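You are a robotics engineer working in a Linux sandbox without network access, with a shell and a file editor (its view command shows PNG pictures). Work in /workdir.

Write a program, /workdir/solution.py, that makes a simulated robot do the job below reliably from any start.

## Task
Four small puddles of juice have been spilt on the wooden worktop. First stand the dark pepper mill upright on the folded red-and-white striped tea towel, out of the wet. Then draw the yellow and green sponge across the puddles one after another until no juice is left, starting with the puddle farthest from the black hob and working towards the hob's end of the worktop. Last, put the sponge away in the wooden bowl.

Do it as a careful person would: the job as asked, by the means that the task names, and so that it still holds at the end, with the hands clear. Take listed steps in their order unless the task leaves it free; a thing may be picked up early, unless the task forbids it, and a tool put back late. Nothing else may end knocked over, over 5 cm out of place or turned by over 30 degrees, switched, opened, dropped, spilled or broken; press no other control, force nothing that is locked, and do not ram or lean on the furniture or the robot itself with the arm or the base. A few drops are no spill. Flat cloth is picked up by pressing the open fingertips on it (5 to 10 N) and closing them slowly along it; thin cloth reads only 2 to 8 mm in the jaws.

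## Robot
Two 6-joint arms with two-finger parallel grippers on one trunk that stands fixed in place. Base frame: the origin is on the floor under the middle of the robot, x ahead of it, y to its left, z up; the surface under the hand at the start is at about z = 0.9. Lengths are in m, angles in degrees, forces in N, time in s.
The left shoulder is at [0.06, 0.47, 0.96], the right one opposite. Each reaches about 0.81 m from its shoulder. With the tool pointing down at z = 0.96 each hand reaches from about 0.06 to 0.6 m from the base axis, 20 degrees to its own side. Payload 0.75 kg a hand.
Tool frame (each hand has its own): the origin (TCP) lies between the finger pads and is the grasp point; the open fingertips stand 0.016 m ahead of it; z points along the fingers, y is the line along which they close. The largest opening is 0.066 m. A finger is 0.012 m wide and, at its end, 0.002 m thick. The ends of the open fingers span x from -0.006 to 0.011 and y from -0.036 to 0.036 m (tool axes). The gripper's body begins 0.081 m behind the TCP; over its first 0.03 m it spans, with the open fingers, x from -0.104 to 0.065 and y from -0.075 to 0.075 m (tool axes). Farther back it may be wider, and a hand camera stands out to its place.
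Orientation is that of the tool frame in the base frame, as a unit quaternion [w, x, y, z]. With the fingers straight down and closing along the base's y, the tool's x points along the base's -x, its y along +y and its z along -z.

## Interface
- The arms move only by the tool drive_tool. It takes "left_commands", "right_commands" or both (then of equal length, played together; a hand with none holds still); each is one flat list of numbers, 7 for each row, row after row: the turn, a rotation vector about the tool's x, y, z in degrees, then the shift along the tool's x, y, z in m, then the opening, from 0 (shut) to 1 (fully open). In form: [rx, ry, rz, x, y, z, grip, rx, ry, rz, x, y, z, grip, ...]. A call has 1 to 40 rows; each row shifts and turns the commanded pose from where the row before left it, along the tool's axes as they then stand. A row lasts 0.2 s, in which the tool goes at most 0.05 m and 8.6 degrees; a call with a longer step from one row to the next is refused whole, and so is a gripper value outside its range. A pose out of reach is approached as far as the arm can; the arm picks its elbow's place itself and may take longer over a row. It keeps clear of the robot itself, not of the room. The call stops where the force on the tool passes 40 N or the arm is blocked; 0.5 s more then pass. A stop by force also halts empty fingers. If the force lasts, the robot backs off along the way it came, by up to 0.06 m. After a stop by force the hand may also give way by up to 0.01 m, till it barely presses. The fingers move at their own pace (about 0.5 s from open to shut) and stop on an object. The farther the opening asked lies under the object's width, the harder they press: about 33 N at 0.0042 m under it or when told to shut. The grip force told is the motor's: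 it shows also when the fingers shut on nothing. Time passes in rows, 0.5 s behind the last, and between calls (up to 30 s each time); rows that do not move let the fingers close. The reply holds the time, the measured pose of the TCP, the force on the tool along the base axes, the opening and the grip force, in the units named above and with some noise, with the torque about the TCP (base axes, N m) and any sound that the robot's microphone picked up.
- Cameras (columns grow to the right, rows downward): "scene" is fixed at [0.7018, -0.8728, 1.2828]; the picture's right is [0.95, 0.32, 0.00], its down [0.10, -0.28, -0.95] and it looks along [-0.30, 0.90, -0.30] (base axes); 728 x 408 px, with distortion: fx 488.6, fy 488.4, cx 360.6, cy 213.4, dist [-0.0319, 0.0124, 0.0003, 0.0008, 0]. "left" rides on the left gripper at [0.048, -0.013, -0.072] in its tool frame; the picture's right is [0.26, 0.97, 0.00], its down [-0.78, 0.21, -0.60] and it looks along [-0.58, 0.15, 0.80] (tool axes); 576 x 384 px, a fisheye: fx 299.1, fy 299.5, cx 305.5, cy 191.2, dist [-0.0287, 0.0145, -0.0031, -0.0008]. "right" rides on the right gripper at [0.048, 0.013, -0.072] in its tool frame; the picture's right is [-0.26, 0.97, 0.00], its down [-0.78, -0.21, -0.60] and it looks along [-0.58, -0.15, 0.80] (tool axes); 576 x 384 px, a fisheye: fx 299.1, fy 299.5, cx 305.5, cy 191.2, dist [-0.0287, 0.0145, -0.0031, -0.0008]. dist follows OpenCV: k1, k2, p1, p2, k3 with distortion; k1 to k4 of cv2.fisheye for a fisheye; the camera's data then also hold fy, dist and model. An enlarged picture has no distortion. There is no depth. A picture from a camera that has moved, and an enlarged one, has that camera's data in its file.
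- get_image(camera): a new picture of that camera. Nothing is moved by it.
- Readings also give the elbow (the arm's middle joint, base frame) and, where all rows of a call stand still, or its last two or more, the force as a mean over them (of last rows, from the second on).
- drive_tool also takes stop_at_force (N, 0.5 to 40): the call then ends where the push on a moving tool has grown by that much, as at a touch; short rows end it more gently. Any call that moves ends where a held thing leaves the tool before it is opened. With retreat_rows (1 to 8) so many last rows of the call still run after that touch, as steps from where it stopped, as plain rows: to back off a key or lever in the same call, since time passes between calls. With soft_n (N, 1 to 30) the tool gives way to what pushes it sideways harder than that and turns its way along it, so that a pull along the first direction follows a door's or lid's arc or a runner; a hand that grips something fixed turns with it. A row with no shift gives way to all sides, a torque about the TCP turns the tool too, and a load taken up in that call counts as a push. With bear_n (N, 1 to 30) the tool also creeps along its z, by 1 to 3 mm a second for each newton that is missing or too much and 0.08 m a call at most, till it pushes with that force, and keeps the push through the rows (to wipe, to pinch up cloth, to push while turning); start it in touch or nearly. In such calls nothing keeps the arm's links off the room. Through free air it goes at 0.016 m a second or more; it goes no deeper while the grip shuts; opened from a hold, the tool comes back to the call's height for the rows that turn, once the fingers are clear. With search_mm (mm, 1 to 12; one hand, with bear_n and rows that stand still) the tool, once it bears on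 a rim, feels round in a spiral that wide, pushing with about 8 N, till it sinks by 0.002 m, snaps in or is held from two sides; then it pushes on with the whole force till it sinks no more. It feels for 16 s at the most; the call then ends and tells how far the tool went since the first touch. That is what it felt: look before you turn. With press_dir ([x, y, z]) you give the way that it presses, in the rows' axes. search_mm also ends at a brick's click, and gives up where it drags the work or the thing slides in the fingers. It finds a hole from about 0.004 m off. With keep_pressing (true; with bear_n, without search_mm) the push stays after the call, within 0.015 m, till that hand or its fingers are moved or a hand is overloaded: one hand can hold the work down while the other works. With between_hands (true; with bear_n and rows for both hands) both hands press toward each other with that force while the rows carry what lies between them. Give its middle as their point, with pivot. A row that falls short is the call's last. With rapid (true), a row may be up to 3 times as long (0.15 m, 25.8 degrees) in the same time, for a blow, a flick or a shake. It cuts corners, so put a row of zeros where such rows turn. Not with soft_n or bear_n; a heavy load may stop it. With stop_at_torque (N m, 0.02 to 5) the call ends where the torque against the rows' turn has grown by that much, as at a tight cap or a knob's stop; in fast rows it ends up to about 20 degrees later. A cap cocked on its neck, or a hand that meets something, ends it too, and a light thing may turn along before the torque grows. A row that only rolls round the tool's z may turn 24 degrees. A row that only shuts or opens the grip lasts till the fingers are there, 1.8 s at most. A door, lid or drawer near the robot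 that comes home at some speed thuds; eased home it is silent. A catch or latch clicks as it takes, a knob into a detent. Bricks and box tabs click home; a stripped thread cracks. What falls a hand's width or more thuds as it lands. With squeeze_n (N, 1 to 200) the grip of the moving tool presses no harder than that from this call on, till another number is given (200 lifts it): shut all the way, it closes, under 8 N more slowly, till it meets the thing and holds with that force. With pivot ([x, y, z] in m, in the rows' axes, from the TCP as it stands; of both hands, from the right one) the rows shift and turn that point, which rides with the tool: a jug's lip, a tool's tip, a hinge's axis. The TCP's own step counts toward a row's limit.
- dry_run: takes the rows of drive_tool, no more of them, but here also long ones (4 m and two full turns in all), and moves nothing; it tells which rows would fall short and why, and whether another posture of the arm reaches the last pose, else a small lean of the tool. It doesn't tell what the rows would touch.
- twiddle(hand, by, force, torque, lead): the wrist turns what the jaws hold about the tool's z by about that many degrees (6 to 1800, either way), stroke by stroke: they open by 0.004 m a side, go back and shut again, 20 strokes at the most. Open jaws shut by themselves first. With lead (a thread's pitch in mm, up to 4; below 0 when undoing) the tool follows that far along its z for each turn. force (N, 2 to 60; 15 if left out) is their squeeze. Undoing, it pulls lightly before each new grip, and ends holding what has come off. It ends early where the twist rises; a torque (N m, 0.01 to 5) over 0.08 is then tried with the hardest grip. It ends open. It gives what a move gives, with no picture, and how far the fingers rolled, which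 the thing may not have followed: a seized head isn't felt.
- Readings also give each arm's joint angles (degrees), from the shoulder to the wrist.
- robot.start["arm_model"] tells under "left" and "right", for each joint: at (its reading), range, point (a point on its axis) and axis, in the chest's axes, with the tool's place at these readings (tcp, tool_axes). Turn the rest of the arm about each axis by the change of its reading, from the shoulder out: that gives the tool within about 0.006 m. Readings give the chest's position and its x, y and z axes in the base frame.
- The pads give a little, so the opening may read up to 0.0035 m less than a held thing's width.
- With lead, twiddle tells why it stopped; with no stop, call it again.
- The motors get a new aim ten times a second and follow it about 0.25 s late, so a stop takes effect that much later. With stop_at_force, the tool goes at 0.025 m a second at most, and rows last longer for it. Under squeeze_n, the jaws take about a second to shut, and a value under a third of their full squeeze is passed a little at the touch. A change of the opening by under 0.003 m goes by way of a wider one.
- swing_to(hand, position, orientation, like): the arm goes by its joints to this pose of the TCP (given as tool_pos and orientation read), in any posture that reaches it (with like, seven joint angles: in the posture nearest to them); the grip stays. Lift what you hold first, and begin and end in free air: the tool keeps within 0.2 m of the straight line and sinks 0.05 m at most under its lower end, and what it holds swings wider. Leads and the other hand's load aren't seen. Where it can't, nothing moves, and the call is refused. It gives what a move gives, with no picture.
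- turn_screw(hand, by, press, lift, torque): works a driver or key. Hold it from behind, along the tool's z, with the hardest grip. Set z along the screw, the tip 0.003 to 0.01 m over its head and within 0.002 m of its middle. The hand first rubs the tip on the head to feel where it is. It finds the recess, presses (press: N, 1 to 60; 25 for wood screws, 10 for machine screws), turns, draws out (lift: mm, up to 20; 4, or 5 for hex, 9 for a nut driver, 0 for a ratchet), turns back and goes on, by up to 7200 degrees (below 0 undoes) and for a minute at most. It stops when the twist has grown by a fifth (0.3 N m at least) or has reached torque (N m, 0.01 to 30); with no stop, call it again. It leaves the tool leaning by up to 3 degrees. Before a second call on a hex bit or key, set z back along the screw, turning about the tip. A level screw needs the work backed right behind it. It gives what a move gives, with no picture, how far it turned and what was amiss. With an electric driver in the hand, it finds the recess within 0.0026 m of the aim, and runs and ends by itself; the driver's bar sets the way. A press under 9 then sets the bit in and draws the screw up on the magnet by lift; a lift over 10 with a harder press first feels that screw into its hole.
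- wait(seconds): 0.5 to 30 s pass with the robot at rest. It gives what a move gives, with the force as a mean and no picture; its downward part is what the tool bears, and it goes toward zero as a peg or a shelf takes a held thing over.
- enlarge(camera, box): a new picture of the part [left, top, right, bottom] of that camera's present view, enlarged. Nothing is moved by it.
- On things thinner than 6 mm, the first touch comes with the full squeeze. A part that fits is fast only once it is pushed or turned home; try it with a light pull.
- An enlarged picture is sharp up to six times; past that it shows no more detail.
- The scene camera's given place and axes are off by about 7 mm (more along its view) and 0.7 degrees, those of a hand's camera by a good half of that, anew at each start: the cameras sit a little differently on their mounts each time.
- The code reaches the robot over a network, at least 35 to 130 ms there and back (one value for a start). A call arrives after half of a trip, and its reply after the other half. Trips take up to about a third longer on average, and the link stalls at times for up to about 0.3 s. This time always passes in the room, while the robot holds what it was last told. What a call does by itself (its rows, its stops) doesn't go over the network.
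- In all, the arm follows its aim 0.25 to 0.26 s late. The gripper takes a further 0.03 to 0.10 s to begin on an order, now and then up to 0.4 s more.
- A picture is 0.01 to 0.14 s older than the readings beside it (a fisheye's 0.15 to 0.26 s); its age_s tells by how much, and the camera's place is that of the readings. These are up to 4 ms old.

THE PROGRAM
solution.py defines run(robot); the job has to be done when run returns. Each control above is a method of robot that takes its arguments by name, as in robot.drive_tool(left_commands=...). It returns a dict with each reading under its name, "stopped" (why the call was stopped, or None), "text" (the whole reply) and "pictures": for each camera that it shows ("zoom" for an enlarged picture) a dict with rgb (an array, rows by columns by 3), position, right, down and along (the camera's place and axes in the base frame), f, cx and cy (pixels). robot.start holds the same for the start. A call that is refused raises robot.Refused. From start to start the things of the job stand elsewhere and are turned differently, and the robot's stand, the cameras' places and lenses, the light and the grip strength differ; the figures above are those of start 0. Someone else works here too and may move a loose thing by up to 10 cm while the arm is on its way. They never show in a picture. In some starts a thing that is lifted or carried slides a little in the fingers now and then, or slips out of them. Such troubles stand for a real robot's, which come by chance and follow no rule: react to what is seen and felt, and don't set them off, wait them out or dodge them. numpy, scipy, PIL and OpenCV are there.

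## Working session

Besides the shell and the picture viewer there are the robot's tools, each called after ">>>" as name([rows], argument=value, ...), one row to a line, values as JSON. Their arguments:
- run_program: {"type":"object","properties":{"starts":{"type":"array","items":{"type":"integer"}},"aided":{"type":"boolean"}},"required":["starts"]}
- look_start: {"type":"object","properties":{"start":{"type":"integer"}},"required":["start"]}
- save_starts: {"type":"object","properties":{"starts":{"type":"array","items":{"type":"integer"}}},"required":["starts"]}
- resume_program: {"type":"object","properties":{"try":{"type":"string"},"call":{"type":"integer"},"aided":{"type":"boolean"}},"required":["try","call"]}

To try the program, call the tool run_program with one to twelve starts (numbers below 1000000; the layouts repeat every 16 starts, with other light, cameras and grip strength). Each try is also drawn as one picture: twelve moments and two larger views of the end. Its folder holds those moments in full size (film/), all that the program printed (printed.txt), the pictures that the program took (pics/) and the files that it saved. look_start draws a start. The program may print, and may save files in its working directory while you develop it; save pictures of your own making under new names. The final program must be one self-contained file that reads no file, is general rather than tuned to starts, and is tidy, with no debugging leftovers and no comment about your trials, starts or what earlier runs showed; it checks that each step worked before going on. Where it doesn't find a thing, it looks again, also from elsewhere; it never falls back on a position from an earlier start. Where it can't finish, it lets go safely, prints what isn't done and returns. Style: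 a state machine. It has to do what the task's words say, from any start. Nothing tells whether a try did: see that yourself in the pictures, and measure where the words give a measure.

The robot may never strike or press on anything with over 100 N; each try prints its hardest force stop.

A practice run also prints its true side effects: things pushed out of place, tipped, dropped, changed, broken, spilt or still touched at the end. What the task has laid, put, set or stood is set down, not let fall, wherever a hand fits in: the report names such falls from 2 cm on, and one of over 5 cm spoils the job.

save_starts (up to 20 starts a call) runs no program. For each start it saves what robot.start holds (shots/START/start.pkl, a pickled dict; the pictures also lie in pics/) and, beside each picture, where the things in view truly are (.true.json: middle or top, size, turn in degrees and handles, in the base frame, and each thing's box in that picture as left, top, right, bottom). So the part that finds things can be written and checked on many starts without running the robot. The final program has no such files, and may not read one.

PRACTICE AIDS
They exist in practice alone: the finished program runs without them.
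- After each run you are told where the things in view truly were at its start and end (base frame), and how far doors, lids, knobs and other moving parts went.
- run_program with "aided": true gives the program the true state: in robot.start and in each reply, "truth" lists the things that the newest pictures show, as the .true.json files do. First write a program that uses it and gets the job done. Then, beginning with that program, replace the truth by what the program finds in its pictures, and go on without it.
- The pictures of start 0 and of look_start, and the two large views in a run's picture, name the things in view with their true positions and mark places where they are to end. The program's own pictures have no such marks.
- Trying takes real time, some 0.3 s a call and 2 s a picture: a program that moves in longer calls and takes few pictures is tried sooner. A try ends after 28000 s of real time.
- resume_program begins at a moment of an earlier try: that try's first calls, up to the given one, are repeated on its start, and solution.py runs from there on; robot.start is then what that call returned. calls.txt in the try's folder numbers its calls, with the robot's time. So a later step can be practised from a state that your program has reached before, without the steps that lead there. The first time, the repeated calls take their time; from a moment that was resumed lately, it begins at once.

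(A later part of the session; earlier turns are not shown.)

```bash
cd /workdir; cat src/60_job.py
```

```text
# ---------------------------------------------------------------- the job

class Job:
    """The state machine. Each state does one step, checks it and returns the next state."""

    SURVEY = [((0.26, 0.52, 1.17), 0, 8), ((0.30, 0.37, 1.16), 0, 3), ((0.38, 0.22, 1.13), -15, 12),
              ((0.38, 0.05, 1.08), -25, 24), ((0.33, -0.03, 1.08), -70, 35)]    # for the left hand
    PUDDLES = 4
    STROKES = 5         # over one puddle
    PATIENCE = 24       # visits to one state

    def __init__(self, robot):
        self.robot = robot
        self.arms = self.left, self.right = Arm(robot, "left"), Arm(robot, "right")
        self.worktop = Worktop()
        self.scene_fix = None       # from the scene camera's given pose to its true one
        self.things = {}            # the last sighting of each, by name
        self.puddles = None         # those still to wipe, in their order
        self.remnant = None         # what a stroke has left of the first
        self.strokes = 0            # over it so far
        self.shoves = 0             # since the sponge was last gripped
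        self.juice_stayed = False
        self.plan = None
        self.mill_done = self.sponge_done = False
        self.visits, self.setbacks = Counter(), set()

    def run(self):
        state = self.choose
        while state:
            self.visits[state] += 1
            if self.visits[state] > self.PATIENCE and state != self.choose:
                state = self.give_up
            dbg("==", state.__name__)
            try:
                state = state()
            except (Setback, self.robot.Refused) as setback:
                if str(setback) not in self.setbacks:
                    print(f"{state.__name__}: {setback}")
                dbg("SETBACK", setback)
                self.setbacks.add(str(setback))
                state = None if state == self.give_up else self.recover
        self.report()

    def report(self):
        undone = [text for done, text in ((self.mill_done, "the pepper mill is not on the towel"),
                                          (self.puddles == [] and not self.juice_stayed, "not all juice is wiped up"),
                                          (self.sponge_done, "the sponge is not in the bowl")) if not done]
        print("Not done: " + "; ".join(undone) + "." if undone else "Done.")

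    # -- seeing

    def thing(self, shape):
        return self.things[shape.name]

    def obstacles(self, *but):
        skipped = [shape.name for shape in (*but, self.left.held, self.right.held) if shape]
        return [thing for name, thing in self.things.items() if name not in skipped]

    def level_at(self, point):
        return TOP + TOWEL.height * (self.thing(TOWEL).beside(point) < 0)

    def without_arms(self, view, arms):
        for arm in arms:
            points, radii = arm.body(arm.pose)
            view.hide(points, radii + 0.014)
        return view

    def hand_view(self, arm):
        return self.without_arms(arm.look(self.worktop), [other for other in self.arms if other is not arm])

    def scene_view(self):
        view = View(self.robot.get_image(camera="scene")["pictures"]["scene"])
        view.pose = self.scene_fix @ view.given
        return self.without_arms(view, self.arms)

    def close_up(self, camera, view, point, radius):
        """An enlarged picture of the worktop about a point, without the things in front of it."""
        zoom = View(self.robot.enlarge(camera=camera, box=view.box(point, radius))["pictures"]["zoom"])
        zoom.pose = view.pose @ view.given.inverse() @ zoom.given
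        for thing in self.obstacles() + [arm.carried() for arm in self.arms if arm.held]:
            zoom.cover(thing.envelope(0.006))
        return zoom

    def sight(self, shape, views, reach=0.16):
        """Find a thing near where it was last seen. Returns how far off it is, or None."""
        last = self.thing(shape)
        found = find(shape, views, last.p, reach, last.p[2])
        if found and shape is not TOWEL and self.level_at(found.p) != found.p[2]:
            found = find(shape, views, found.p, 0.06, self.level_at(found.p))
        if not found or np.any(np.abs(found.p[:2] - WORK_CENTRE) > WORK_REACH):
            return None
        twist = wrapped(found.yaw - last.yaw, 180)
        self.things[shape.name] = found._replace(yaw=last.yaw + twist)
        return span(found.p, last.p) + abs(twist) / 1000 * (shape is SPONGE)

    def look_for(self, shape, *arms):
        """Find a thing afresh with these hands and the scene camera, if need be from other sides."""
        views = []
        for swing, reach in ((0, 0.16), (20, 0.25), (-20, 0.5)):
            for arm in arms:
                self.travel(arm, vantage(arm, self.thing(shape).p, swing * arm.side))
                views.append(self.hand_view(arm))
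            shift = self.sight(shape, views + [self.scene_view()], reach)
            if shift is not None:
                return shift
        raise Setback(f"the {shape.name} is not to be seen")

    def seen_in_place(self, arm, shape, tolerance):
        """Look from where the hand is. Returns whether the thing still is where the plan has it."""
        shift = self.sight(shape, [self.hand_view(arm)])
        if shift is None or shift > tolerance:
            self.back_off(arm)
        if shift is None:
            self.look_for(shape, arm)
        return shift is not None and shift <= tolerance

    def mill_has_slid(self):
        arm = self.left
        drop = mill_drop(arm.snap(), arm.carried())
        if abs(drop) > 0.004:
            arm.hold = arm.pose.inverse() @ (arm.pose @ arm.hold).shifted(-drop * UP)
        return drop > 0.004

    # -- moving

    def travel(self, arm, pose, speed=0.16):
        if max(np.divide(arm.true(arm.aim).apart(pose), (0.002, 1))) > 1:
            arm.move(*arm.route(pose, self.obstacles()), speed=speed, pause=2)

    def survey_pose(self, arm, index, shift=0.0):
        (x, y, z), heading, tilt = self.SURVEY[index]
        return Pose.aimed((x + shift, arm.side * y, z + shift), arm.side * heading, tilt)

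    def park(self, arm):
        self.travel(arm, self.survey_pose(arm, 0), 0.2)

    def back_off(self, arm):
        """Draw the empty hand out along its fingers from what is between or under them."""
        pose = arm.true(arm.aim)
        if pose.p[2] < TOP + 0.13:
            arm.move(pose.shifted(-0.075 * pose.R[:, 2]), speed=0.06)

    def leave_sponge(self):
        """Open the jaws, rise just clear and sway. The sponge has to stay put; else they go back and work it loose."""
        arm = self.right
        rest = arm.true(arm.aim)

        def swayed(side):
            arm.move(rest.shifted(0.032 * UP + 0.01 * side * rest.R[:, 1]), speed=0.04, pause=3)
            return arm.snap()

        arm.let_go()
        for twist in (6, -6, 10, -10, 14, -14):
            arm.move(rest.drawn_back(0, 0.028), speed=0.04)
            views = [swayed(1)]
            for side in (-1, 1):
                views.append(swayed(side))
                if sponge_stayed(views[-2:], rest.p):
                    return
            arm.move(rest.drawn_back(0, 0.028), rest, Pose.aimed(rest.p, rest.heading + twist, rest.tilt), rest,
                     speed=0.04)
        arm.take(self.thing(SPONGE), SPONGE_SQUEEZE, 0.01)
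        raise Setback("the sponge sticks in the open fingers")

    def lay_sponge_back(self):
        """Lay the sponge down where it was taken from."""
        arm = self.right
        self.travel(arm, self.plan.drawn_back(0.005, 0.025), 0.1)
        arm.move(self.plan.drawn_back(0, 0.005), speed=0.04)
        self.things[SPONGE.name] = arm.carried()._replace(p=at_height(arm.carried().p, TOP))
        self.leave_sponge()
        self.back_off(arm)

    def wiping_reach(self):
        return max([span(puddle.mean(0), self.right.chain.shoulder) + 0.025 for puddle in self.puddles], default=0.6)

    # -- states

    def choose(self):
        if self.puddles is None:
            return self.survey
        if not self.mill_done:
            return self.carry_mill if self.left.held else self.approach_mill
        if self.sponge_done:
            return self.inspect
        if not self.right.held:
            return self.approach_sponge
        return self.wipe if self.puddles else self.stow_sponge

    def survey(self):
        """Look over the worktop with both hands, calibrate them on its grain and find everything."""
        shift = (0.0, -0.03, 0.02)[(self.visits[self.survey] - 1) % 3]
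        for arm in self.arms:
            self.park(arm)
        scene, views = View(self.robot.get_image(camera="scene")["pictures"]["scene"]), {}
        for arm in self.arms:
            views[arm] = []
            for index in range(len(self.SURVEY)):
                arm.move(self.survey_pose(arm, index, shift), pause=2)
                views[arm].append(arm.snap())
            self.park(arm)
        self.worktop = Worktop()
        if not calibrate(self.arms, self.worktop, views, [scene]):
            raise Setback("the pictures of the worktop do not fit together")
        self.scene_fix = scene.pose @ scene.given.inverse()
        views = views[self.left] + views[self.right]
        for shape in (MILL, TOWEL, SPONGE, BOWL):
            found = find(shape, views + [scene])
            if not found:
                raise Setback(f"the {shape.name} is not to be seen")
            self.things[shape.name] = found
        puddles, hob = find_puddles(views, self.obstacles())[:self.PUDDLES], find_hob(views)
        if len(puddles) < self.PUDDLES or hob is None:
            raise Setback("the puddles or the hob are not to be seen")
        self.puddles = sorted(puddles, key=lambda puddle: -span(puddle.mean(0), hob))
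        return self.choose

    def approach_mill(self):
        self.park(self.right)
        self.plan = plan_mill_grip(self.left, self.thing(MILL), self.obstacles(MILL))
        self.travel(self.left, self.left.eased(self.plan.drawn_back(0.125, 0.085)))
        return self.grip_mill if self.seen_in_place(self.left, MILL, 0.015) else self.approach_mill

    def grip_mill(self):
        arm = self.left

        def grip():
            return Pose(at_height(self.thing(MILL).p, self.plan.p[2]), self.plan.R)

        arm.move(grip().drawn_back(0.062, 0.025), speed=0.08, pause=2)
        if not self.seen_in_place(arm, MILL, 0.009 + 0.001 * self.visits[self.grip_mill]):
            return self.approach_mill
        arm.move(grip().drawn_back(0.042, 0.012), speed=0.05)
        arm.settle(grip().drawn_back(0.042, 0.012))
        arm.move(grip(), speed=0.04, pause=1)
        dbg("at", (arm.pose.p - grip().p) * 1000)
        if not arm.take(self.thing(MILL), 200, 0.15) or arm.gap < 0.05:
            arm.let_go()
            raise Setback("the grip missed the pepper mill")
        dbg(peek(self, arm, "pepper mill"))
        return self.carry_mill

    def carry_mill(self):
        """Take the mill over the towel in short steps, and make up for each slide in the fingers as it is seen."""
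        arm = self.left
        self.plan = plan_mill_place(arm, self.thing(TOWEL), self.obstacles(TOWEL))
        last = self.plan.drawn_back(0, 0.024)
        first = Pose(at_height(arm.carried().p, last.p[2]), arm.carried().pose.R)
        for share in np.linspace(0, 1, int(span(first.p, last.p) / 0.025) + 2):
            for _ in range(3):
                arm.move(arm.holding(first.toward(last, share)), speed=0.06)
                dbg(peek(self, arm, "pepper mill"))
                if not self.mill_has_slid():
                    break
        moved = self.look_for(TOWEL, self.right) > 0.02
        return self.carry_mill if self.mill_has_slid() or moved else self.place_mill

    def place_mill(self):
        arm = self.left
        if not arm.set_down(arm.holding(self.plan)):
            raise Setback("the pepper mill did not touch down")
        dbg(peek(self, arm, "pepper mill"))
        self.things[MILL.name] = Sighting(MILL, self.plan.p, 0.0)
        arm.let_go()
        arm.move(arm.true(arm.aim).drawn_back(0.05, 0.025), speed=0.05)
        arm.move(arm.eased(Pose.aimed(arm.pose.drawn_back(0.02, 0.1).p, arm.pose.heading, 25)), pause=2)
        return self.check_mill

    def check_mill(self):
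        views = [self.hand_view(self.left), self.hand_view(self.right), self.scene_view()]
        self.sight(TOWEL, views)
        if self.sight(MILL, views) is None:
            self.look_for(MILL, *self.arms)
        self.mill_done = self.thing(TOWEL).beside(self.thing(MILL).p) < -0.04
        return self.choose

    def approach_sponge(self):
        """Plan a grip, or a shove if the sponge lies badly for one, and look at it from near by."""
        sponge, things = self.thing(SPONGE), self.obstacles(SPONGE)
        risk, first = plan_sponge_grip(self.right, sponge, things, self.wiping_reach())
        arm, last = self.right, None
        if risk > min(0.9 + 0.08 * self.shoves, 1.15):
            juice = [puddle.mean(0) for puddle in self.puddles]
            arm, first, last = plan_shove(self.arms, self.right, sponge, things, juice, self.wiping_reach())
        dbg("plan", risk, arm.name, first.p, first.heading, first.tilt, last and (last.p.round(3), last.heading))
        self.plan = arm, sponge.pose.inverse() @ first, last
        self.park(self.left if arm is self.right else self.right)
        self.travel(arm, arm.eased(Pose.aimed(at_height(first.drawn_back(0.08, 0).p, TOP + 0.135),
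                                              first.heading, min(first.tilt, 38))))
        if not self.seen_in_place(arm, SPONGE, 0.012):
            return self.approach_sponge
        return self.shove_sponge if last else self.grip_sponge

    def shove_sponge(self):
        arm, hold, last = self.plan
        arm.move((self.thing(SPONGE).pose @ hold).drawn_back(0.045, 0.04), speed=0.08, pause=2)
        if not self.seen_in_place(arm, SPONGE, 0.012):
            return self.approach_sponge
        first = self.thing(SPONGE).pose @ hold
        deeper = -0.0015 * min(self.shoves, 2) * UP
        self.shoves += 1
        arm.set_grip(SHOVING_GAP)
        arm.move(first.drawn_back(0, 0.018), first.shifted(deeper), last.shifted(deeper), last.drawn_back(0, 0.02),
                 speed=0.05)
        foot = last @ hold.inverse()
        self.things[SPONGE.name] = Sighting(SPONGE, at_height(foot.p, TOP), heading_of(foot.R[:, 0]))
        arm.let_go()
        arm.move(arm.eased(Pose.aimed(last.drawn_back(0.08, 0.09).p, last.heading, 38)), pause=2)
        if self.sight(SPONGE, [self.hand_view(arm)]) is None:
            self.look_for(SPONGE, arm)
        return self.approach_sponge

    def grip_sponge(self):
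        arm, hold, _ = self.plan
        arm.move((self.thing(SPONGE).pose @ hold).drawn_back(0.045, 0.05), speed=0.08, pause=2)
        if not self.seen_in_place(arm, SPONGE, 0.01):
            return self.approach_sponge
        way = plan_straddle(arm, self.thing(SPONGE).pose @ hold, self.thing(SPONGE), self.obstacles(SPONGE))
        grip = self.plan = way[-1]
        lags = []
        for pose in way:
            arm.move(pose, speed=0.03)
            lags.append(arm.pose.p[2] - pose.p[2])
        dbg("at", (lags[-1] - lags[1]) * 1000)
        if lags[-1] > lags[1] + min(0.003 + 0.0002 * self.visits[self.grip_sponge], 0.0045):
            self.leave_sponge()
            raise Setback("a finger caught on the sponge's edge")
        if not arm.take(self.thing(SPONGE)._replace(p=(grip @ hold.inverse()).p), SPONGE_SQUEEZE, 0.01):
            raise Setback("the grip missed the sponge")
        gap = arm.gap
        arm.move(grip.drawn_back(0.005, 0.02), speed=0.04)
        dbg(peek(self, arm, "sponge"))
        self.shoves = 0
        return self.choose if arm.gap > gap - 0.008 else self.regrip_sponge

    def wipe(self):
        """Draw the sponge to and fro across the first puddle, then take it out of the way."""
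        arm = self.right
        juice = self.puddles[0] if self.remnant is None else self.remnant
        start, end = plan_stroke(arm, juice, self.puddles[1:], self.obstacles())
        press = -(0.007 if self.strokes % 2 else 0.004) * UP
        self.travel(arm, start.drawn_back(0.005, 0.022), 0.1)
        arm.move(start.shifted(press), end.shifted(press), speed=0.05)
        dbg("pressed", (arm.pose.p - end.p) * 1000, peek(self, arm, "sponge"))
        arm.move(start.shifted(press), start.drawn_back(0.005, 0.025), speed=0.05)
        self.strokes += 1
        self.travel(arm, plan_withdrawal(arm, self.puddles[0], self.obstacles()), 0.1)
        return self.check_puddle

    def check_puddle(self):
        puddle, remains = self.puddles[0], []
        middle = puddle.mean(0)
        for swing in (-8, 10, -20):
            self.travel(self.left, vantage(self.left, middle, swing, 0.23, 0.55))
            views = {"left": self.hand_view(self.left), "scene": self.scene_view()}
            remains = [juice_left(self.close_up(name, view, middle, 0.09), puddle) for name, view in views.items()]
            dbg("left", [None if part is None else len(part) for part in remains])
            remains = [part for part in remains if part is not None]
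            if remains:
                break
        self.remnant = max(remains, key=len, default=puddle)
        dry = len(self.remnant) <= 15 * (self.strokes - 1)
        if not dry and self.strokes < self.STROKES:
            return self.wipe if self.strokes % 2 else self.regrip_sponge
        self.juice_stayed |= not dry
        self.puddles, self.remnant, self.strokes = self.puddles[1:], None, 0
        return self.choose

    def regrip_sponge(self):
        self.lay_sponge_back()
        return self.approach_sponge

    def stow_sponge(self):
        arm = self.right
        self.look_for(BOWL, self.left)
        for _ in range(4):
            release = plan_release(arm, self.thing(BOWL))
            above = Pose(at_height(release.p, TOP + BOWL.height + 0.062), release.R)
            self.travel(arm, above.drawn_back(0.1, 0), 0.1)
            if self.look_for(BOWL, self.left) < 0.012:
                break
        else:
            raise Setback("the bowl is not seen in one place")
        release = plan_release(arm, self.thing(BOWL))
        dbg("release", release.p, release.heading, release.tilt)
        arm.move(Pose(at_height(release.p, above.p[2]), release.R), speed=0.08)
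        arm.move(release, speed=0.04, pause=1)
        dbg(peek(self, arm, "sponge"))
        self.things[SPONGE.name] = arm.carried()
        self.leave_sponge()
        arm.move(release.drawn_back(0.02, 0.07), speed=0.06)
        return self.check_sponge

    def check_sponge(self):
        """With the right hand away, the left one has to see the sponge's colours within the bowl."""
        self.park(self.right)
        self.look_for(BOWL, self.left)
        view, bowl = self.hand_view(self.left), self.thing(BOWL)
        grid = plane(bowl.p, 0.07, 0.002, TOP + 0.055)
        inside = (view.sample(green_or_yellow(view), grid) > 0.5) & (bowl.beside(grid) < -0.005)
        dbg("green", inside.sum() * 4)
        self.sponge_done = inside.sum() * 0.002 ** 2 > 0.3 * SPONGE.size[0] * SPONGE.size[1]
        if not self.sponge_done:
            self.look_for(SPONGE, *self.arms)
        return self.choose

    def inspect(self):
        """See that the pepper mill still stands on the towel."""
        self.travel(self.left, vantage(self.left, self.thing(MILL).p, -20))
        self.check_mill()
        return self.finish if self.mill_done else self.choose

    def finish(self):
        for arm in self.arms:
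            self.park(arm)

    def recover(self):
        """Free the hands that hold nothing, and find out where a lost thing has got to."""
        for arm in self.arms:
            if not (arm.held and arm.gripping):
                lost = arm.held
                if lost:
                    foot = (arm.pose @ arm.hold).p
                    self.things[lost.name] = self.thing(lost)._replace(p=at_height(foot, TOP))
                arm.let_go()
                self.back_off(arm)
                if lost:
                    self.look_for(lost, arm)
        return self.choose

    def give_up(self):
        """Put down what is held and take the hands away."""
        with suppress(Setback):
            if self.right.held:
                self.lay_sponge_back()
        with suppress(Setback):
            if self.left.held:
                foot = self.left.carried().p
                self.left.set_down(self.left.pose.shifted((self.level_at(foot) - foot[2]) * UP))
        for arm in self.arms:
            with suppress(Setback):
                arm.let_go()
                self.back_off(arm)
                self.park(arm)


def run(robot):
    Job(robot).run()
```

```bash
cd /workdir; cat src/50_find.py src/30_worktop.py; cat w/entry.py w/dev_tail.py w/build.sh w/brief.sh
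```

```text
# ---------------------------------------------------------------- finding things

def ramp(value, low, high):
    return np.clip((value - low) / (high - low), 0, 1)


def darkness(view):
    red, green, _ = view.tones
    return ramp(np.maximum(red, green - 0.2), -0.5, -1.9)


def greenness(view):
    red, green, _ = view.tones
    return ramp(green - red, 0.3, 0.75)


def green_or_yellow(view):
    red, green, blue = view.tones
    return (green > red) & (2 * green - red - blue > 0.3) & ~view.blind


def brownness(view):
    red, green, blue = view.tones
    return ramp(red - blue, 0.12, 0.45) * ramp(green - red, 0.15, 0.0) * ramp(red, -1.0, -0.6)


def stripes(view):
    """Red, and what lies between it."""
    red, green, blue = view.tones
    redness = ramp(red - green, 0.3, 0.65) * ramp(red, -1.3, -0.9) * ramp(blue - green, -0.15, 0.1)
    return cv2.morphologyEx(redness * ~view.blind, cv2.MORPH_CLOSE, disc(13))


def stack(*layers):
    """Corners of a convex body made of level rounded rectangles: (length, width, corner radius, height)."""
    arc = np.radians(np.arange(0, 360, 10) + 5)
    rim = np.stack([np.cos(arc), np.sin(arc)], -1)
    return np.concatenate([np.c_[np.sign(rim) * [a / 2 - r, b / 2 - r] + r * rim, np.full(len(arc), z)]
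                           for a, b, r, z in layers])


def round_stack(*layers):
    return stack(*[(2 * r, 2 * r, r, z) for r, z in layers])


class Shape(NamedTuple):
    """A kind of thing: the room it takes, and the corners and colour of the part that is looked for."""
    name: str
    size: tuple         # length, width, corner radius, height
    corners: np.ndarray
    colour: Callable
    shaded: float = 0.0     # below this height its outline is lost in its shadow

    @property
    def height(self):
        return self.size[3]

    @property
    def round(self):
        return self.size[0] == 2 * self.size[2]


class Sighting(NamedTuple):
    shape: Shape
    p: np.ndarray       # the middle of its foot
    yaw: float          # the heading of its long axis
    quality: float = 0.0

    @property
    def pose(self):
        return Pose(self.p, turn(np.radians(self.yaw) * UP))

    def beside(self, points):
        """How far points lie outside its footprint."""
        length, width, radius, _ = self.shape.size
        over = np.abs(self.pose.local(points)[..., :2]) - [length / 2 - radius, width / 2 - radius]
        return np.linalg.norm(np.maximum(over, 0), axis=-1) + np.minimum(over.max(-1), 0) - radius

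    def envelope(self, margin):
        length, width, radius, height = self.shape.size
        return self.pose.place(stack(*[(length + 2 * margin, width + 2 * margin, radius + margin, z)
                                       for z in (0.0, height + margin)]))

    def clearance(self, points):
        return np.maximum(self.beside(points), points[..., 2] - self.p[2] - self.shape.height)


MILL = Shape("pepper mill", (0.06, 0.06, 0.03, 0.13),
             round_stack((0.0294, 0.0813), (0.0294, 0.127), (0.0275, 0.129)), darkness)
TOWEL = Shape("tea towel", (0.155, 0.155, 0.005, 0.017),
              stack((0.146, 0.146, 0.005, 0.006), (0.144, 0.144, 0.005, 0.014)), stripes)
SPONGE = Shape("sponge", (0.09, 0.06, 0.008, 0.032),
               stack((0.089, 0.059, 0.008, 0.026), (0.089, 0.059, 0.008, 0.032)), greenness)
BOWL = Shape("bowl", (0.15, 0.15, 0.075, 0.062),
             round_stack((0.035, 0.0), (0.055, 0.015), (0.068, 0.038), (0.073, 0.061)), brownness, 0.05)


def outline(corners, eye, count=72):
    """Points evenly along a convex body's outline as seen from eye, and the outward normals there."""
    along = unit(corners.mean(0) - eye)
    right = unit(np.cross(along, UP + [1e-3, 0, 0]))
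    seen = (corners - eye) @ np.array([right, np.cross(along, right), along]).T
    flat = seen[:, :2] / np.maximum(seen[:, 2:], 1e-3)
    hull = cv2.convexHull(flat.astype(np.float32), returnPoints=False).ravel()
    hull = np.append(hull, hull[0])
    length = np.append(0, np.cumsum(np.linalg.norm(np.diff(flat[hull], axis=0), axis=1)))
    marks = (np.arange(count) + 0.5) * length[-1] / count
    edge = np.searchsorted(length, marks) - 1
    a, b = corners[hull[edge]], corners[hull[edge + 1]]
    points = a + (b - a) * ((marks - length[edge]) / (length[edge + 1] - length[edge]))[:, None]
    normals = unit(np.cross(b - a, points - eye))
    return points, normals * np.sign(((points - corners.mean(0)) * normals).sum(1))[:, None]


def edges_near(view, image, points, normals, reach):
    """How far out along each normal the image drops, whether it does so, and whether that can be seen."""
    offsets = np.linspace(-1.5 * reach, 1.5 * reach, 31)
    line = points[:, None] + offsets[:, None] * normals[:, None]
    profile = view.sample(image, line)
    drop = profile[:, :-4] - profile[:, 4:]
    peak = np.argmax(drop * (1 - 0.3 * (offsets[2:-2] / reach) ** 2), 1)[:, None]
    weight = np.maximum(drop, 0) ** 2 * (np.abs(np.arange(27) - peak) <= 4) + 1e-12
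    found = profile[:, :12].max(1) - profile[:, -12:].min(1) > 0.25
    seen = view.sees(line)[:, 4:-4].all(1)
    return (weight @ offsets[2:-2]) / weight.sum(1), found & seen & (drop.max(1) > 0.08), seen


def fit_outline(guess, views, images):
    """Slide and turn a thing on its level till its outline lies on the pictures' edges."""
    shape = guess.shape
    for reach in np.geomspace(0.18 * shape.size[1] + 0.004, 0.004, 5).tolist() + [0.004]:
        rows, fill, total = [], [], 0
        for view, image in zip(views, images):
            corners = guess.pose.place(shape.corners)
            pixel = np.linalg.norm(corners.mean(0) - view.pose.p) / view.focal[0]
            points, normals = outline(corners, view.pose.p)
            shift, found, seen = edges_near(view, image, points, normals, max(reach, 3 * pixel))
            seen &= points[:, 2] - guess.p[2] > shape.shaded
            swing = (np.cross(UP, points - guess.p) * normals).sum(1) * (not shape.round)
            rows.append(np.c_[normals[:, :2], swing, shift][found & seen] / (0.0006 + pixel))
            fill += list(view.sample(image, (0.7 * points + 0.3 * corners.mean(0))[None])[0, seen])
            total += seen.sum()
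        rows = np.concatenate(rows)
        if len(rows) < 15:
            return guess._replace(quality=0.0)
        step = np.zeros(3)
        for softness in (400 * reach, 200 * reach, 150 * reach):
            weight = 1 / (1 + ((rows[:, 3] - rows[:, :3] @ step) / softness) ** 2)
            normal = rows[:, :3].T * weight @ rows[:, :3] + np.diag([100.0, 100.0, 0.3]) ** 2
            step = np.linalg.solve(normal, rows[:, :3].T * weight @ rows[:, 3])
        matched = (np.abs(rows[:, 3] - rows[:, :3] @ step) < 1.5).sum()
        guess = Sighting(shape, guess.p + [step[0], step[1], 0], guess.yaw + np.degrees(step[2]),
                         float(matched / max(total, 40) * np.mean(fill)))
    return guess


def find(shape, views, centre=WORK_CENTRE, reach=WORK_REACH, base=TOP):
    """The best place for a thing of this shape on the level base, or None. Right at centre a faint match will do."""
    images = [shape.colour(view) for view in views]
    grid = plane(centre, reach, 0.006, base)
    middle = shape.corners.mean(0)
    radius = np.abs(shape.corners[:, 1]).max()
    core = [middle + 0.6 * radius * level(angle) for angle in range(0, 360, 60)]
    ring = [middle + 1.9 * radius * level(angle) for angle in range(0, 360, 45)]
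    score, seen = np.zeros(grid.shape[:2]), np.zeros(grid.shape[:2])
    for view, image in zip(views, images):
        layers = np.dstack([image * ~view.blind, ~view.blind])
        inside, outside = (np.mean([view.sample(layers, grid + p) for p in part], 0) for part in (core, ring))
        score += inside[..., 0] - 0.6 * outside[..., 0] * inside[..., 1]
        seen += inside[..., 1]
    score /= seen + 0.4
    peaks = (score >= cv2.dilate(score, disc(4))) & (score > 0.15)
    places = [at_height(centre, base), *grid[peaks][np.argsort(-score[peaks])][:5]]
    fits = [fit_outline(Sighting(shape, place, yaw), views, images)
            for place in places for yaw in ((0,) if shape.round else range(0, 180, 36))]
    best = max(fits, key=lambda fit: fit.quality)
    fits += [fit_outline(best._replace(p=best.p + 0.008 * level(angle)), views, images) for angle in range(0, 360, 90)]
    best = max(fits, key=lambda fit: fit.quality)
    dbg("find", shape.name, len(views), best.p.round(4), round(best.yaw), round(best.quality, 2))
    return best if best.quality >= (0.22 if span(best.p, centre) < 0.01 else 0.35) else None


def mill_drop(view, mill):
    """How far a held mill hangs under its supposed place, by the edge between its black head and the bright band."""
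    facing, heights = heading_of(view.pose.p - mill.p), np.arange(0.01, 0.11, 0.001)
    side = [MILL.corners[:, 0].max() * level(facing + angle) for angle in range(-24, 25, 6)]
    light = np.median(view.sample(np.log(view.red), mill.p + heights[:, None, None] * UP + side), 1)
    contrast = [light[i - 6:i - 1].min() - light[i + 2:i + 16].max() for i in range(6, len(light) - 16)]
    dbg("band", max(contrast), MILL.corners[0, 2] - heights[6 + np.argmax(contrast)])
    return MILL.corners[0, 2] - heights[6 + np.argmax(contrast)] if max(contrast) > 0.6 else 0.0


def sponge_stayed(views, near):
    """Whether the sponge's green top lies in the same place near this point in two pictures."""
    overlaps = []
    for depth in (0.0, 0.006, 0.012):
        grid = plane(near, 0.07, 0.002, near[2] - depth)
        seen = views[0].sees(grid) & views[1].sees(grid)
        first, second = (seen & (view.sample(greenness(view), grid) > 0.5) for view in views)
        overlaps.append(((first & second).sum() + 1) / ((first | second).sum() + 1))
    dbg("overlap", max(overlaps), np.round(overlaps, 2))
    return max(overlaps) > 0.85


def standing_out(view, weights, least, grid, step):
    """Where on a level grid this mix of the tones exceeds that of the wood around, and where wood is seen."""
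    red, green, blue = view.tones
    plain = ~view.blind & (red > -0.45) & (np.abs(green - red) < 0.3) & (blue - red < 0.35)
    tint, seen = cv2.split(view.sample(np.dstack([np.dstack(view.tones) @ weights, shrunk(plain, 2)]), grid))
    seen = seen > 0.99
    if not seen.any():
        return seen, seen
    tint = np.where(seen, tint - np.median(tint[seen]), 0)
    around = cv2.medianBlur(np.clip(128 + 200 * tint, 0, 255).astype(np.uint8), 2 * int(0.045 / step) + 1)
    return binary_fill_holes(seen & (tint - (around - 128.0) / 200 > least)), seen


def find_puddles(views, things):
    """The points of each puddle, the plainest first. Views agree on it, and dry wood lies all round it."""
    step = 0.002
    grid = plane(WORK_CENTRE, WORK_REACH, step, TOP)
    yellower = (-0.8, 1.8, -1.0), 0.085
    wet, plain, seen = np.sum([(*standing_out(view, *yellower, grid, step), view.sees(grid)) for view in views], 0)
    agreed = binary_fill_holes(shrunk(grown((wet >= 2) & (wet >= 0.25 * plain), 2), 2))
    found = []
    for part in blobs(grown(shrunk(agreed, 3), 5) & agreed, 0.0005 / step ** 2):
        ring = grown(part, 9) & ~grown(part, 3)
        dry = (plain - wet)[ring].sum() / seen[ring].sum()
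        puddle = grid[part]
        if dry > 0.7 and np.ptp(puddle, axis=0).max() < 0.085 and all(
                thing.beside(puddle.mean(0)) > 0.02 for thing in things):
            found.append((dry * plain[part].sum() / seen[part].sum(), puddle))
    dbg("puddles", [(round(s, 2), p.mean(0)[:2].round(3).tolist(), len(p) * 4) for s, p in found])
    return [puddle for _, puddle in sorted(found, key=lambda entry: -entry[0])]


def juice_left(view, puddle):
    """The points about a puddle that are still wet, not merely damp; None if not all of it is in view."""
    step = 0.001
    grid = plane(puddle.mean(0), 0.08, step, TOP)
    distance = KDTree(puddle).query(grid)[0]
    duller = (-1.0, 0.3, -0.13), 0.07
    wet, seen = standing_out(view, *duller, grid, step)
    if seen[distance < 0.003].mean() < 0.95:
        return None
    parts = blobs(wet & (distance < 0.012), 8)
    return np.concatenate([grid[:0, 0]] + [grid[part] for part in parts if shrunk(part, 1).any()])


def find_hob(views):
    """The middle of the largest black patch between the worktop's two ends, or None."""
    grid = plane((0.9, 0.0), (0.6, 1.3), 0.01, TOP + 0.01)

    def layers(view):
        red, green, blue = view.tones
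        wood = (red > -0.45) & (np.abs(green - red) < 0.15) & (np.abs(blue - red) < 0.3)
        return cv2.split(view.sample(np.dstack([red < -0.7, wood, np.ones_like(wood)]) * ~view.blind[..., None], grid))

    dark, wood, seen = np.sum([layers(view) for view in views], 0)
    front = grid[:, 0, 0] < WORK_CENTRE[0] + 0.2
    wooden = (wood > 0.5 * seen)[front].mean(0, keepdims=True) > 0.45
    between_ends = np.any(blobs(shrunk(grown(wooden, 8), 10), 1)[:1], 0)
    black = blobs(shrunk((dark > 0.6 * seen) & (seen > 0.9) & between_ends, 4), 40)
    dbg("black", [(grid[part].mean(0)[:2].round(2).tolist(), int(part.sum())) for part in black])
    return grid[black[0]].mean(0) if black else None
# ---------------------------------------------------------------- the worktop's grain as a map

class Worktop:
    """A top-down mosaic of the wood grain. A picture that is laid on it gives its camera's true pose."""

    STEP = 0.0015
    PATCH = 16

    def __init__(self):
        self.points = plane(WORK_CENTRE, WORK_REACH, self.STEP, TOP)
        self.total = np.zeros(self.points.shape[:2], np.float32)
        self.count = np.zeros_like(self.total)

    def grain(self, view):
        """The picture's grain as seen from above, evened out in contrast, and where it holds."""
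        distance = np.linalg.norm(self.points - view.pose.p, axis=-1)
        sharp = distance ** 2 / max(view.pose.p[2] - TOP, 1e-3) / view.focal[0] < 0.006
        layers = np.dstack([np.log(view.green + view.blue), shrunk(view.wood(), 3)])
        shade, wood = cv2.split(view.sample(layers, self.points))
        valid = ((wood > 0.99) & sharp).astype(np.float32)

        def mean(image, sigma):
            return blur(image * valid, sigma) / (blur(valid, sigma) + 1e-6)

        detail = (mean(shade, 0.8) - mean(shade, 5)) * valid
        return np.tanh(detail / (1.5 * np.sqrt(mean(detail ** 2, 8)) + 0.0045)), valid

    def matches(self, first, second, search):
        """Places of patches of the first grain, their places in the second, and each match's weight."""
        (a, valid_a), (b, valid_b) = first, second
        half, side = self.PATCH, 2 * self.PATCH + 1
        shared = cv2.blur(valid_a * valid_b, (side, side))
        energy = cv2.boxFilter(b * b, -1, (side, side), normalize=False)
        edge, found = half + search, []
        for i, j in np.argwhere(shared[edge:-edge:half, edge:-edge:half] > 0.7) * half + edge:
            patch = a[i - half:i + half + 1, j - half:j + half + 1]
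            own = (patch * patch).sum() + 1e-6
            score = cv2.matchTemplate(b[i - edge:i + edge + 1, j - edge:j + edge + 1], patch, cv2.TM_CCORR)
            near = energy[i - search:i + search + 1, j - search:j + search + 1]
            score /= np.sqrt(own * np.maximum(0.3 * own, near))
            u, v = np.unravel_index(score.argmax(), score.shape)
            if score[u, v] < 0.55 or min(u, v) == 0 or max(u, v) == 2 * search:
                continue
            q = score[u - 1:u + 2, v - 1:v + 2]
            skew = (q[0, 2] + q[2, 0] - q[0, 0] - q[2, 2]) / 4
            curve = np.array([[2 * q[1, 1] - q[0, 1] - q[2, 1], skew], [skew, 2 * q[1, 1] - q[1, 0] - q[1, 2]]])
            if np.linalg.eigvalsh(curve)[0] < 0.003:
                continue
            fine = np.linalg.solve(curve, [(q[2, 1] - q[0, 1]) / 2, (q[1, 2] - q[1, 0]) / 2])
            if np.abs(fine).max() < 1.5:
                shift = np.append(fine + [u - search, v - search], 0) * self.STEP
                weight = np.linalg.cholesky(curve / (1.05 - q[1, 1])).T / self.STEP
                found.append((self.points[i, j], self.points[i, j] + shift, weight))
        return found

    @staticmethod
    def adjust(poses, priors, pairs, slack):
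        """Move the cameras till matched rays meet on the worktop. Returns the poses and each one's support.

        priors holds (pose, spread in m, spread in rad) for each camera, and pairs holds
        (camera, other camera, ray, other ray, weight) with the rays in the cameras' frames.
        """
        count = len(poses)
        if not pairs:
            return poses, np.zeros(count, int)
        one, two, ray_one, ray_two, weight = (np.array(column) for column in zip(*pairs))
        p, R = np.array([pose.p for pose in poses]), np.array([pose.R for pose in poses])
        prior_p, prior_R = (np.array([prior[0][k] for prior in priors]) for k in (0, 1))
        firmness = np.repeat([prior[1:] for prior in priors], 3).astype(float) ** -2
        slots = np.hstack([one[:, None] * 6 + np.arange(6), two[:, None] * 6 + np.arange(6)])

        def landing(index, rays):
            ray = np.einsum("nij,nj->ni", R[index], rays)
            ray *= ((TOP - p[index, 2]) / ray[:, 2])[:, None]
            slide = np.eye(3)[:2] - (ray[:, :2] / ray[:, 2:])[:, :, None] * UP
            swing = np.cross(np.eye(3), ray[:, None]).transpose(0, 2, 1)
            return (p[index] + ray)[:, :2], np.concatenate([slide, slide @ swing], 2)

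        for widening in np.maximum(1, np.linspace(4, -1.5, 15)):
            (a, slope_a), (b, slope_b) = landing(one, ray_one), landing(two, ray_two)
            miss = np.einsum("nij,nj->ni", weight, a - b)
            size = np.linalg.norm(miss, axis=1)
            trust = (1 + (size / (slack * widening)) ** 2) ** -2 / slack ** 2
            slope = weight @ np.concatenate([slope_a, -slope_b], 2)
            normal = np.diag(firmness)
            pull = firmness * np.hstack([p - prior_p, turn_of(R @ prior_R.transpose(0, 2, 1))]).ravel()
            np.add.at(normal, (slots[:, :, None], slots[:, None]), np.einsum("n,nki,nkj->nij", trust, slope, slope))
            np.add.at(pull, slots, np.einsum("n,nki,nk->ni", trust, slope, miss))
            step = -np.linalg.solve(normal, pull).reshape(count, 6)
            p, R = p + step[:, :3], turn(step[:, 3:]) @ R
        good = size < 0.6
        support = np.bincount(np.r_[one[good], two[good]], minlength=count)
        return [Pose(*pose) for pose in zip(p, R)], support

    def join(self, views):
        """Make the poses of overlapping views agree with one another. Returns each view's support."""
        priors = [(view.given, 0.008, 0.06 if view.fisheye else 0.012) for view in views]
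        for search, slack in ((30, 3.0), (14, 1.2), (5, 0.5)):
            grains = [self.grain(view) for view in views]
            pairs = [(i, j, views[i].pose.local(a), views[j].pose.local(b), weight)
                     for i, j in combinations(range(len(views)), 2)
                     for a, b, weight in self.matches(grains[i], grains[j], search)]
            poses, support = self.adjust([view.pose for view in views], priors, pairs, slack)
            for view, pose in zip(views, poses):
                view.pose = pose
        return support

    def add(self, view):
        grain, valid = self.grain(view)
        self.total += grain
        self.count += valid

    def locate(self, view):
        """Correct a view's roughly known pose against the mosaic. Returns whether that worked."""
        mosaic = self.total / np.maximum(self.count, 1), (self.count > 0).astype(np.float32)
        above, guess = Pose(UP * (TOP + 1), np.eye(3)), view.pose
        priors = [(guess, 0.003, 0.012), (above, 1e-7, 1e-7)]
        for search, slack in ((10, 1.0), (4, 0.4)):
            pairs = [(0, 1, view.pose.local(a), above.local(b), weight)
                     for a, b, weight in self.matches(self.grain(view), mosaic, search)]
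            (view.pose, _), support = self.adjust([view.pose, above], priors, pairs, slack)
        found = support[0] >= max(12, 0.6 * len(pairs))
        if not found:
            view.pose = guess
        return found



# ---- entry experiment (development only)
_rng = np.random.default_rng()
def _truth(job):
    t = job.robot.truth["sponge"]; return np.array(t["centre"])
def grip_sponge(self):
    arm, hold, _ = self.plan
    arm.move((self.thing(SPONGE).pose @ hold).drawn_back(0.045, 0.05), speed=0.08, pause=2)
    if not self.seen_in_place(arm, SPONGE, 0.01):
        return self.approach_sponge
    way = plan_straddle(arm, self.thing(SPONGE).pose @ hold, self.thing(SPONGE), self.obstacles(SPONGE))
    grip = self.plan = way[-1]
    across = unit(at_height(way[2].p - way[1].p, 0)); across = grip.R[:, 1] * np.sign(across @ grip.R[:, 1])
    lags, log = [], []
    c0 = _truth(self)
    for i, pose in enumerate(way):
        arm.move(pose, speed=0.03, pause=2 * (i == 0))
        if i == 0:
            view = arm.snap(); old = self.thing(SPONGE)
            new = fit_outline(old, [view], [greenness(view)])
            log.append(f"seen {(new.p - old.p) @ across * 1000:.1f} along {(new.p - old.p) @ level(grip.heading) * 1000:.1f} yaw {new.yaw - old.yaw:.1f} q {new.quality:.2f} |")
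        d = _truth(self) - c0
        log.append(f"[{(arm.pose.p - pose.p) @ across * 1000:.1f} {(arm.pose.p - pose.p)[2] * 1000:.1f} > {d @ across * 1000:.0f} {d[2] * 1000:.0f}]")
        lags.append(arm.pose.p[2] - pose.p[2])
    ok = arm.take(self.thing(SPONGE)._replace(p=(grip @ hold.inverse()).p), SPONGE_SQUEEZE, 0.01)
    dbg("ENTRY", round(grip.heading), round(grip.tilt), round(float(across @ grip.R[:, 1])), *log, f"{(_truth(self) - c0) @ across * 1000:.0f}", arm.gap)
    if not ok or self.visits[self.grip_sponge] >= 6:
        return None
    arm.move(grip.drawn_back(0.005, 0.02), speed=0.04)
    point = np.array([_rng.uniform(0.53, 0.58), _rng.uniform(-0.1, 0.03), TOP])
    while self.thing(BOWL).beside(point) < 0.11: point[1] += 0.01
    self.plan = arm.holding(Sighting(SPONGE, point, bearing(arm, point) + _rng.uniform(-25, 20)).pose)
    return self.regrip_sponge
Job.grip_sponge = grip_sponge
_survey = Job.survey
def survey(self):
    nxt = _survey(self); self.mill_done = True
    return nxt
Job.survey = survey

# ---- development harness
import pickle as _pickle, time as _time, traceback as _tb
_LOG = []
_NOTES = []
def dbg(*a):
    _NOTES.append(f"[{sum(1 for _ in _LOG)}] " + " ".join(str(np.round(x, 4)) if isinstance(x, (np.ndarray, float)) else str(x) for x in a))
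def _pack(r):
    r = dict(r)
    r["pictures"] = {k: dict(v, rgb=cv2.imencode(".png", v["rgb"])[1]) for k, v in r.get("pictures", {}).items()}
    return r
class _Spy:
    def __init__(self, robot):
        self._r = robot; self.start = robot.start; self.Refused = robot.Refused; self.truth = None
    def __getattr__(self, name):
        def call(**k):
            r = getattr(self._r, name)(**k)
            _LOG.append((name, k, _pack(r)))
            if r.get("truth"): self.truth = {t["name"]: t for t in r["truth"]}
            if r.get("stopped"): dbg("STOPPED", r["stopped"])
            return r
        return call
_run = run
def run(robot):
    t = _time.process_time()
    try:
        _run(_Spy(robot))
    except Exception:
        dbg(_tb.format_exc()); print("CRASH", _tb.format_exc()[-400:])
    dbg("cpu", _time.process_time() - t)
    _pickle.dump(dict(start=_pack(robot.start), log=_LOG), open("log.pkl", "wb"))
    open("notes.txt", "w").write("\n".join(_NOTES) + "\n")
def peek(job, arm, name):
    if not job.robot.start.get("truth"): return ""
    job.robot.get_image(camera=arm.name)
    t = (job.robot.truth or {}).get(name)
    return t and {k: v for k, v in t.items() if k not in ("box", "name", "size")}, arm.pose.p.round(4), arm.gap, arm.squeeze
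#!/bin/bash
# build.sh JOBFILE : development build;  build.sh final : the clean program
cd /workdir
if [ "$1" = final ]; then cat src/[0-9]*.py | grep -v '^ *dbg(' > solution.py
elif [ -z "$1" ]; then cat src/[0-9]*.py w/dev_tail.py > solution.py
else cat src/[0-5]*.py "$1" w/dev_tail.py > solution.py; fi
python3 -m py_compile solution.py
#!/bin/bash
# brief.sh RUNPREFIX : compact account of runs
for d in /workdir/runs/$1*; do echo "#### $(basename $d): $(tr '\n' '|' < $d/printed.txt | cut -c1-400)"
python3 - $d <<'P'
import sys,re
out=[]
for l in open(sys.argv[1]+'/notes.txt'):
    m=re.match(r'\[(\d+)\] (.*)',l)
    if not m: out.append(l.strip()[:100]); continue
    c,t=m.groups();w=t.split()
    if not w: continue
    if w[0]=='==':
        if w[1]!='choose': out.append(f'{c}:{w[1].upper()}')
    elif w[0]=='find': out.append(f"{w[1] if w[1] not in('pepper','tea') else w[2]}q{w[-1]}")
    elif w[0]=='STOPPED':
        if 'left the tool' not in t: out.append('STOP('+t[-70:-38].strip()+')')
    elif w[0]=='at': out.append('dz'+t.strip(']').split()[-1][:4])
    elif w[0]=='took': out.append(f'took{w[1]}/{w[2]}')
    elif w[0]=='left': out.append(t.replace(' ',''))
    elif w[0] in('plan','stroke','overlap','green','cpu'): out.append(w[0]+w[1][:5]+(w[2][0] if w[0]=='plan' else ''))
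    elif w[0]=="band": (abs(float(w[2]))>.004 or float(w[1])<1.2) and out.append(f"SLID{float(w[2])*1000:.0f}/{w[1][:3]}")
    elif w[0]=="SETBACK": out.append("!"+t[8:40])
    elif w[0]=="anchor": out.append('ANCHOR-REFUSED')
t=' '.join(out);t=re.sub(r'\d+:WIPE \d+:CHECK_PUDDLE left','W',t);t=re.sub(r'(\d+:APPROACH_SPONGE \d+:RECOVER ){3,}','...LOOP ',t);t=t.replace('APPROACH_','A_').replace('SPONGE','SP').replace('sponge','s').replace('overlap','ov').replace('q0.','.');print(t[:1500])
P
done
```

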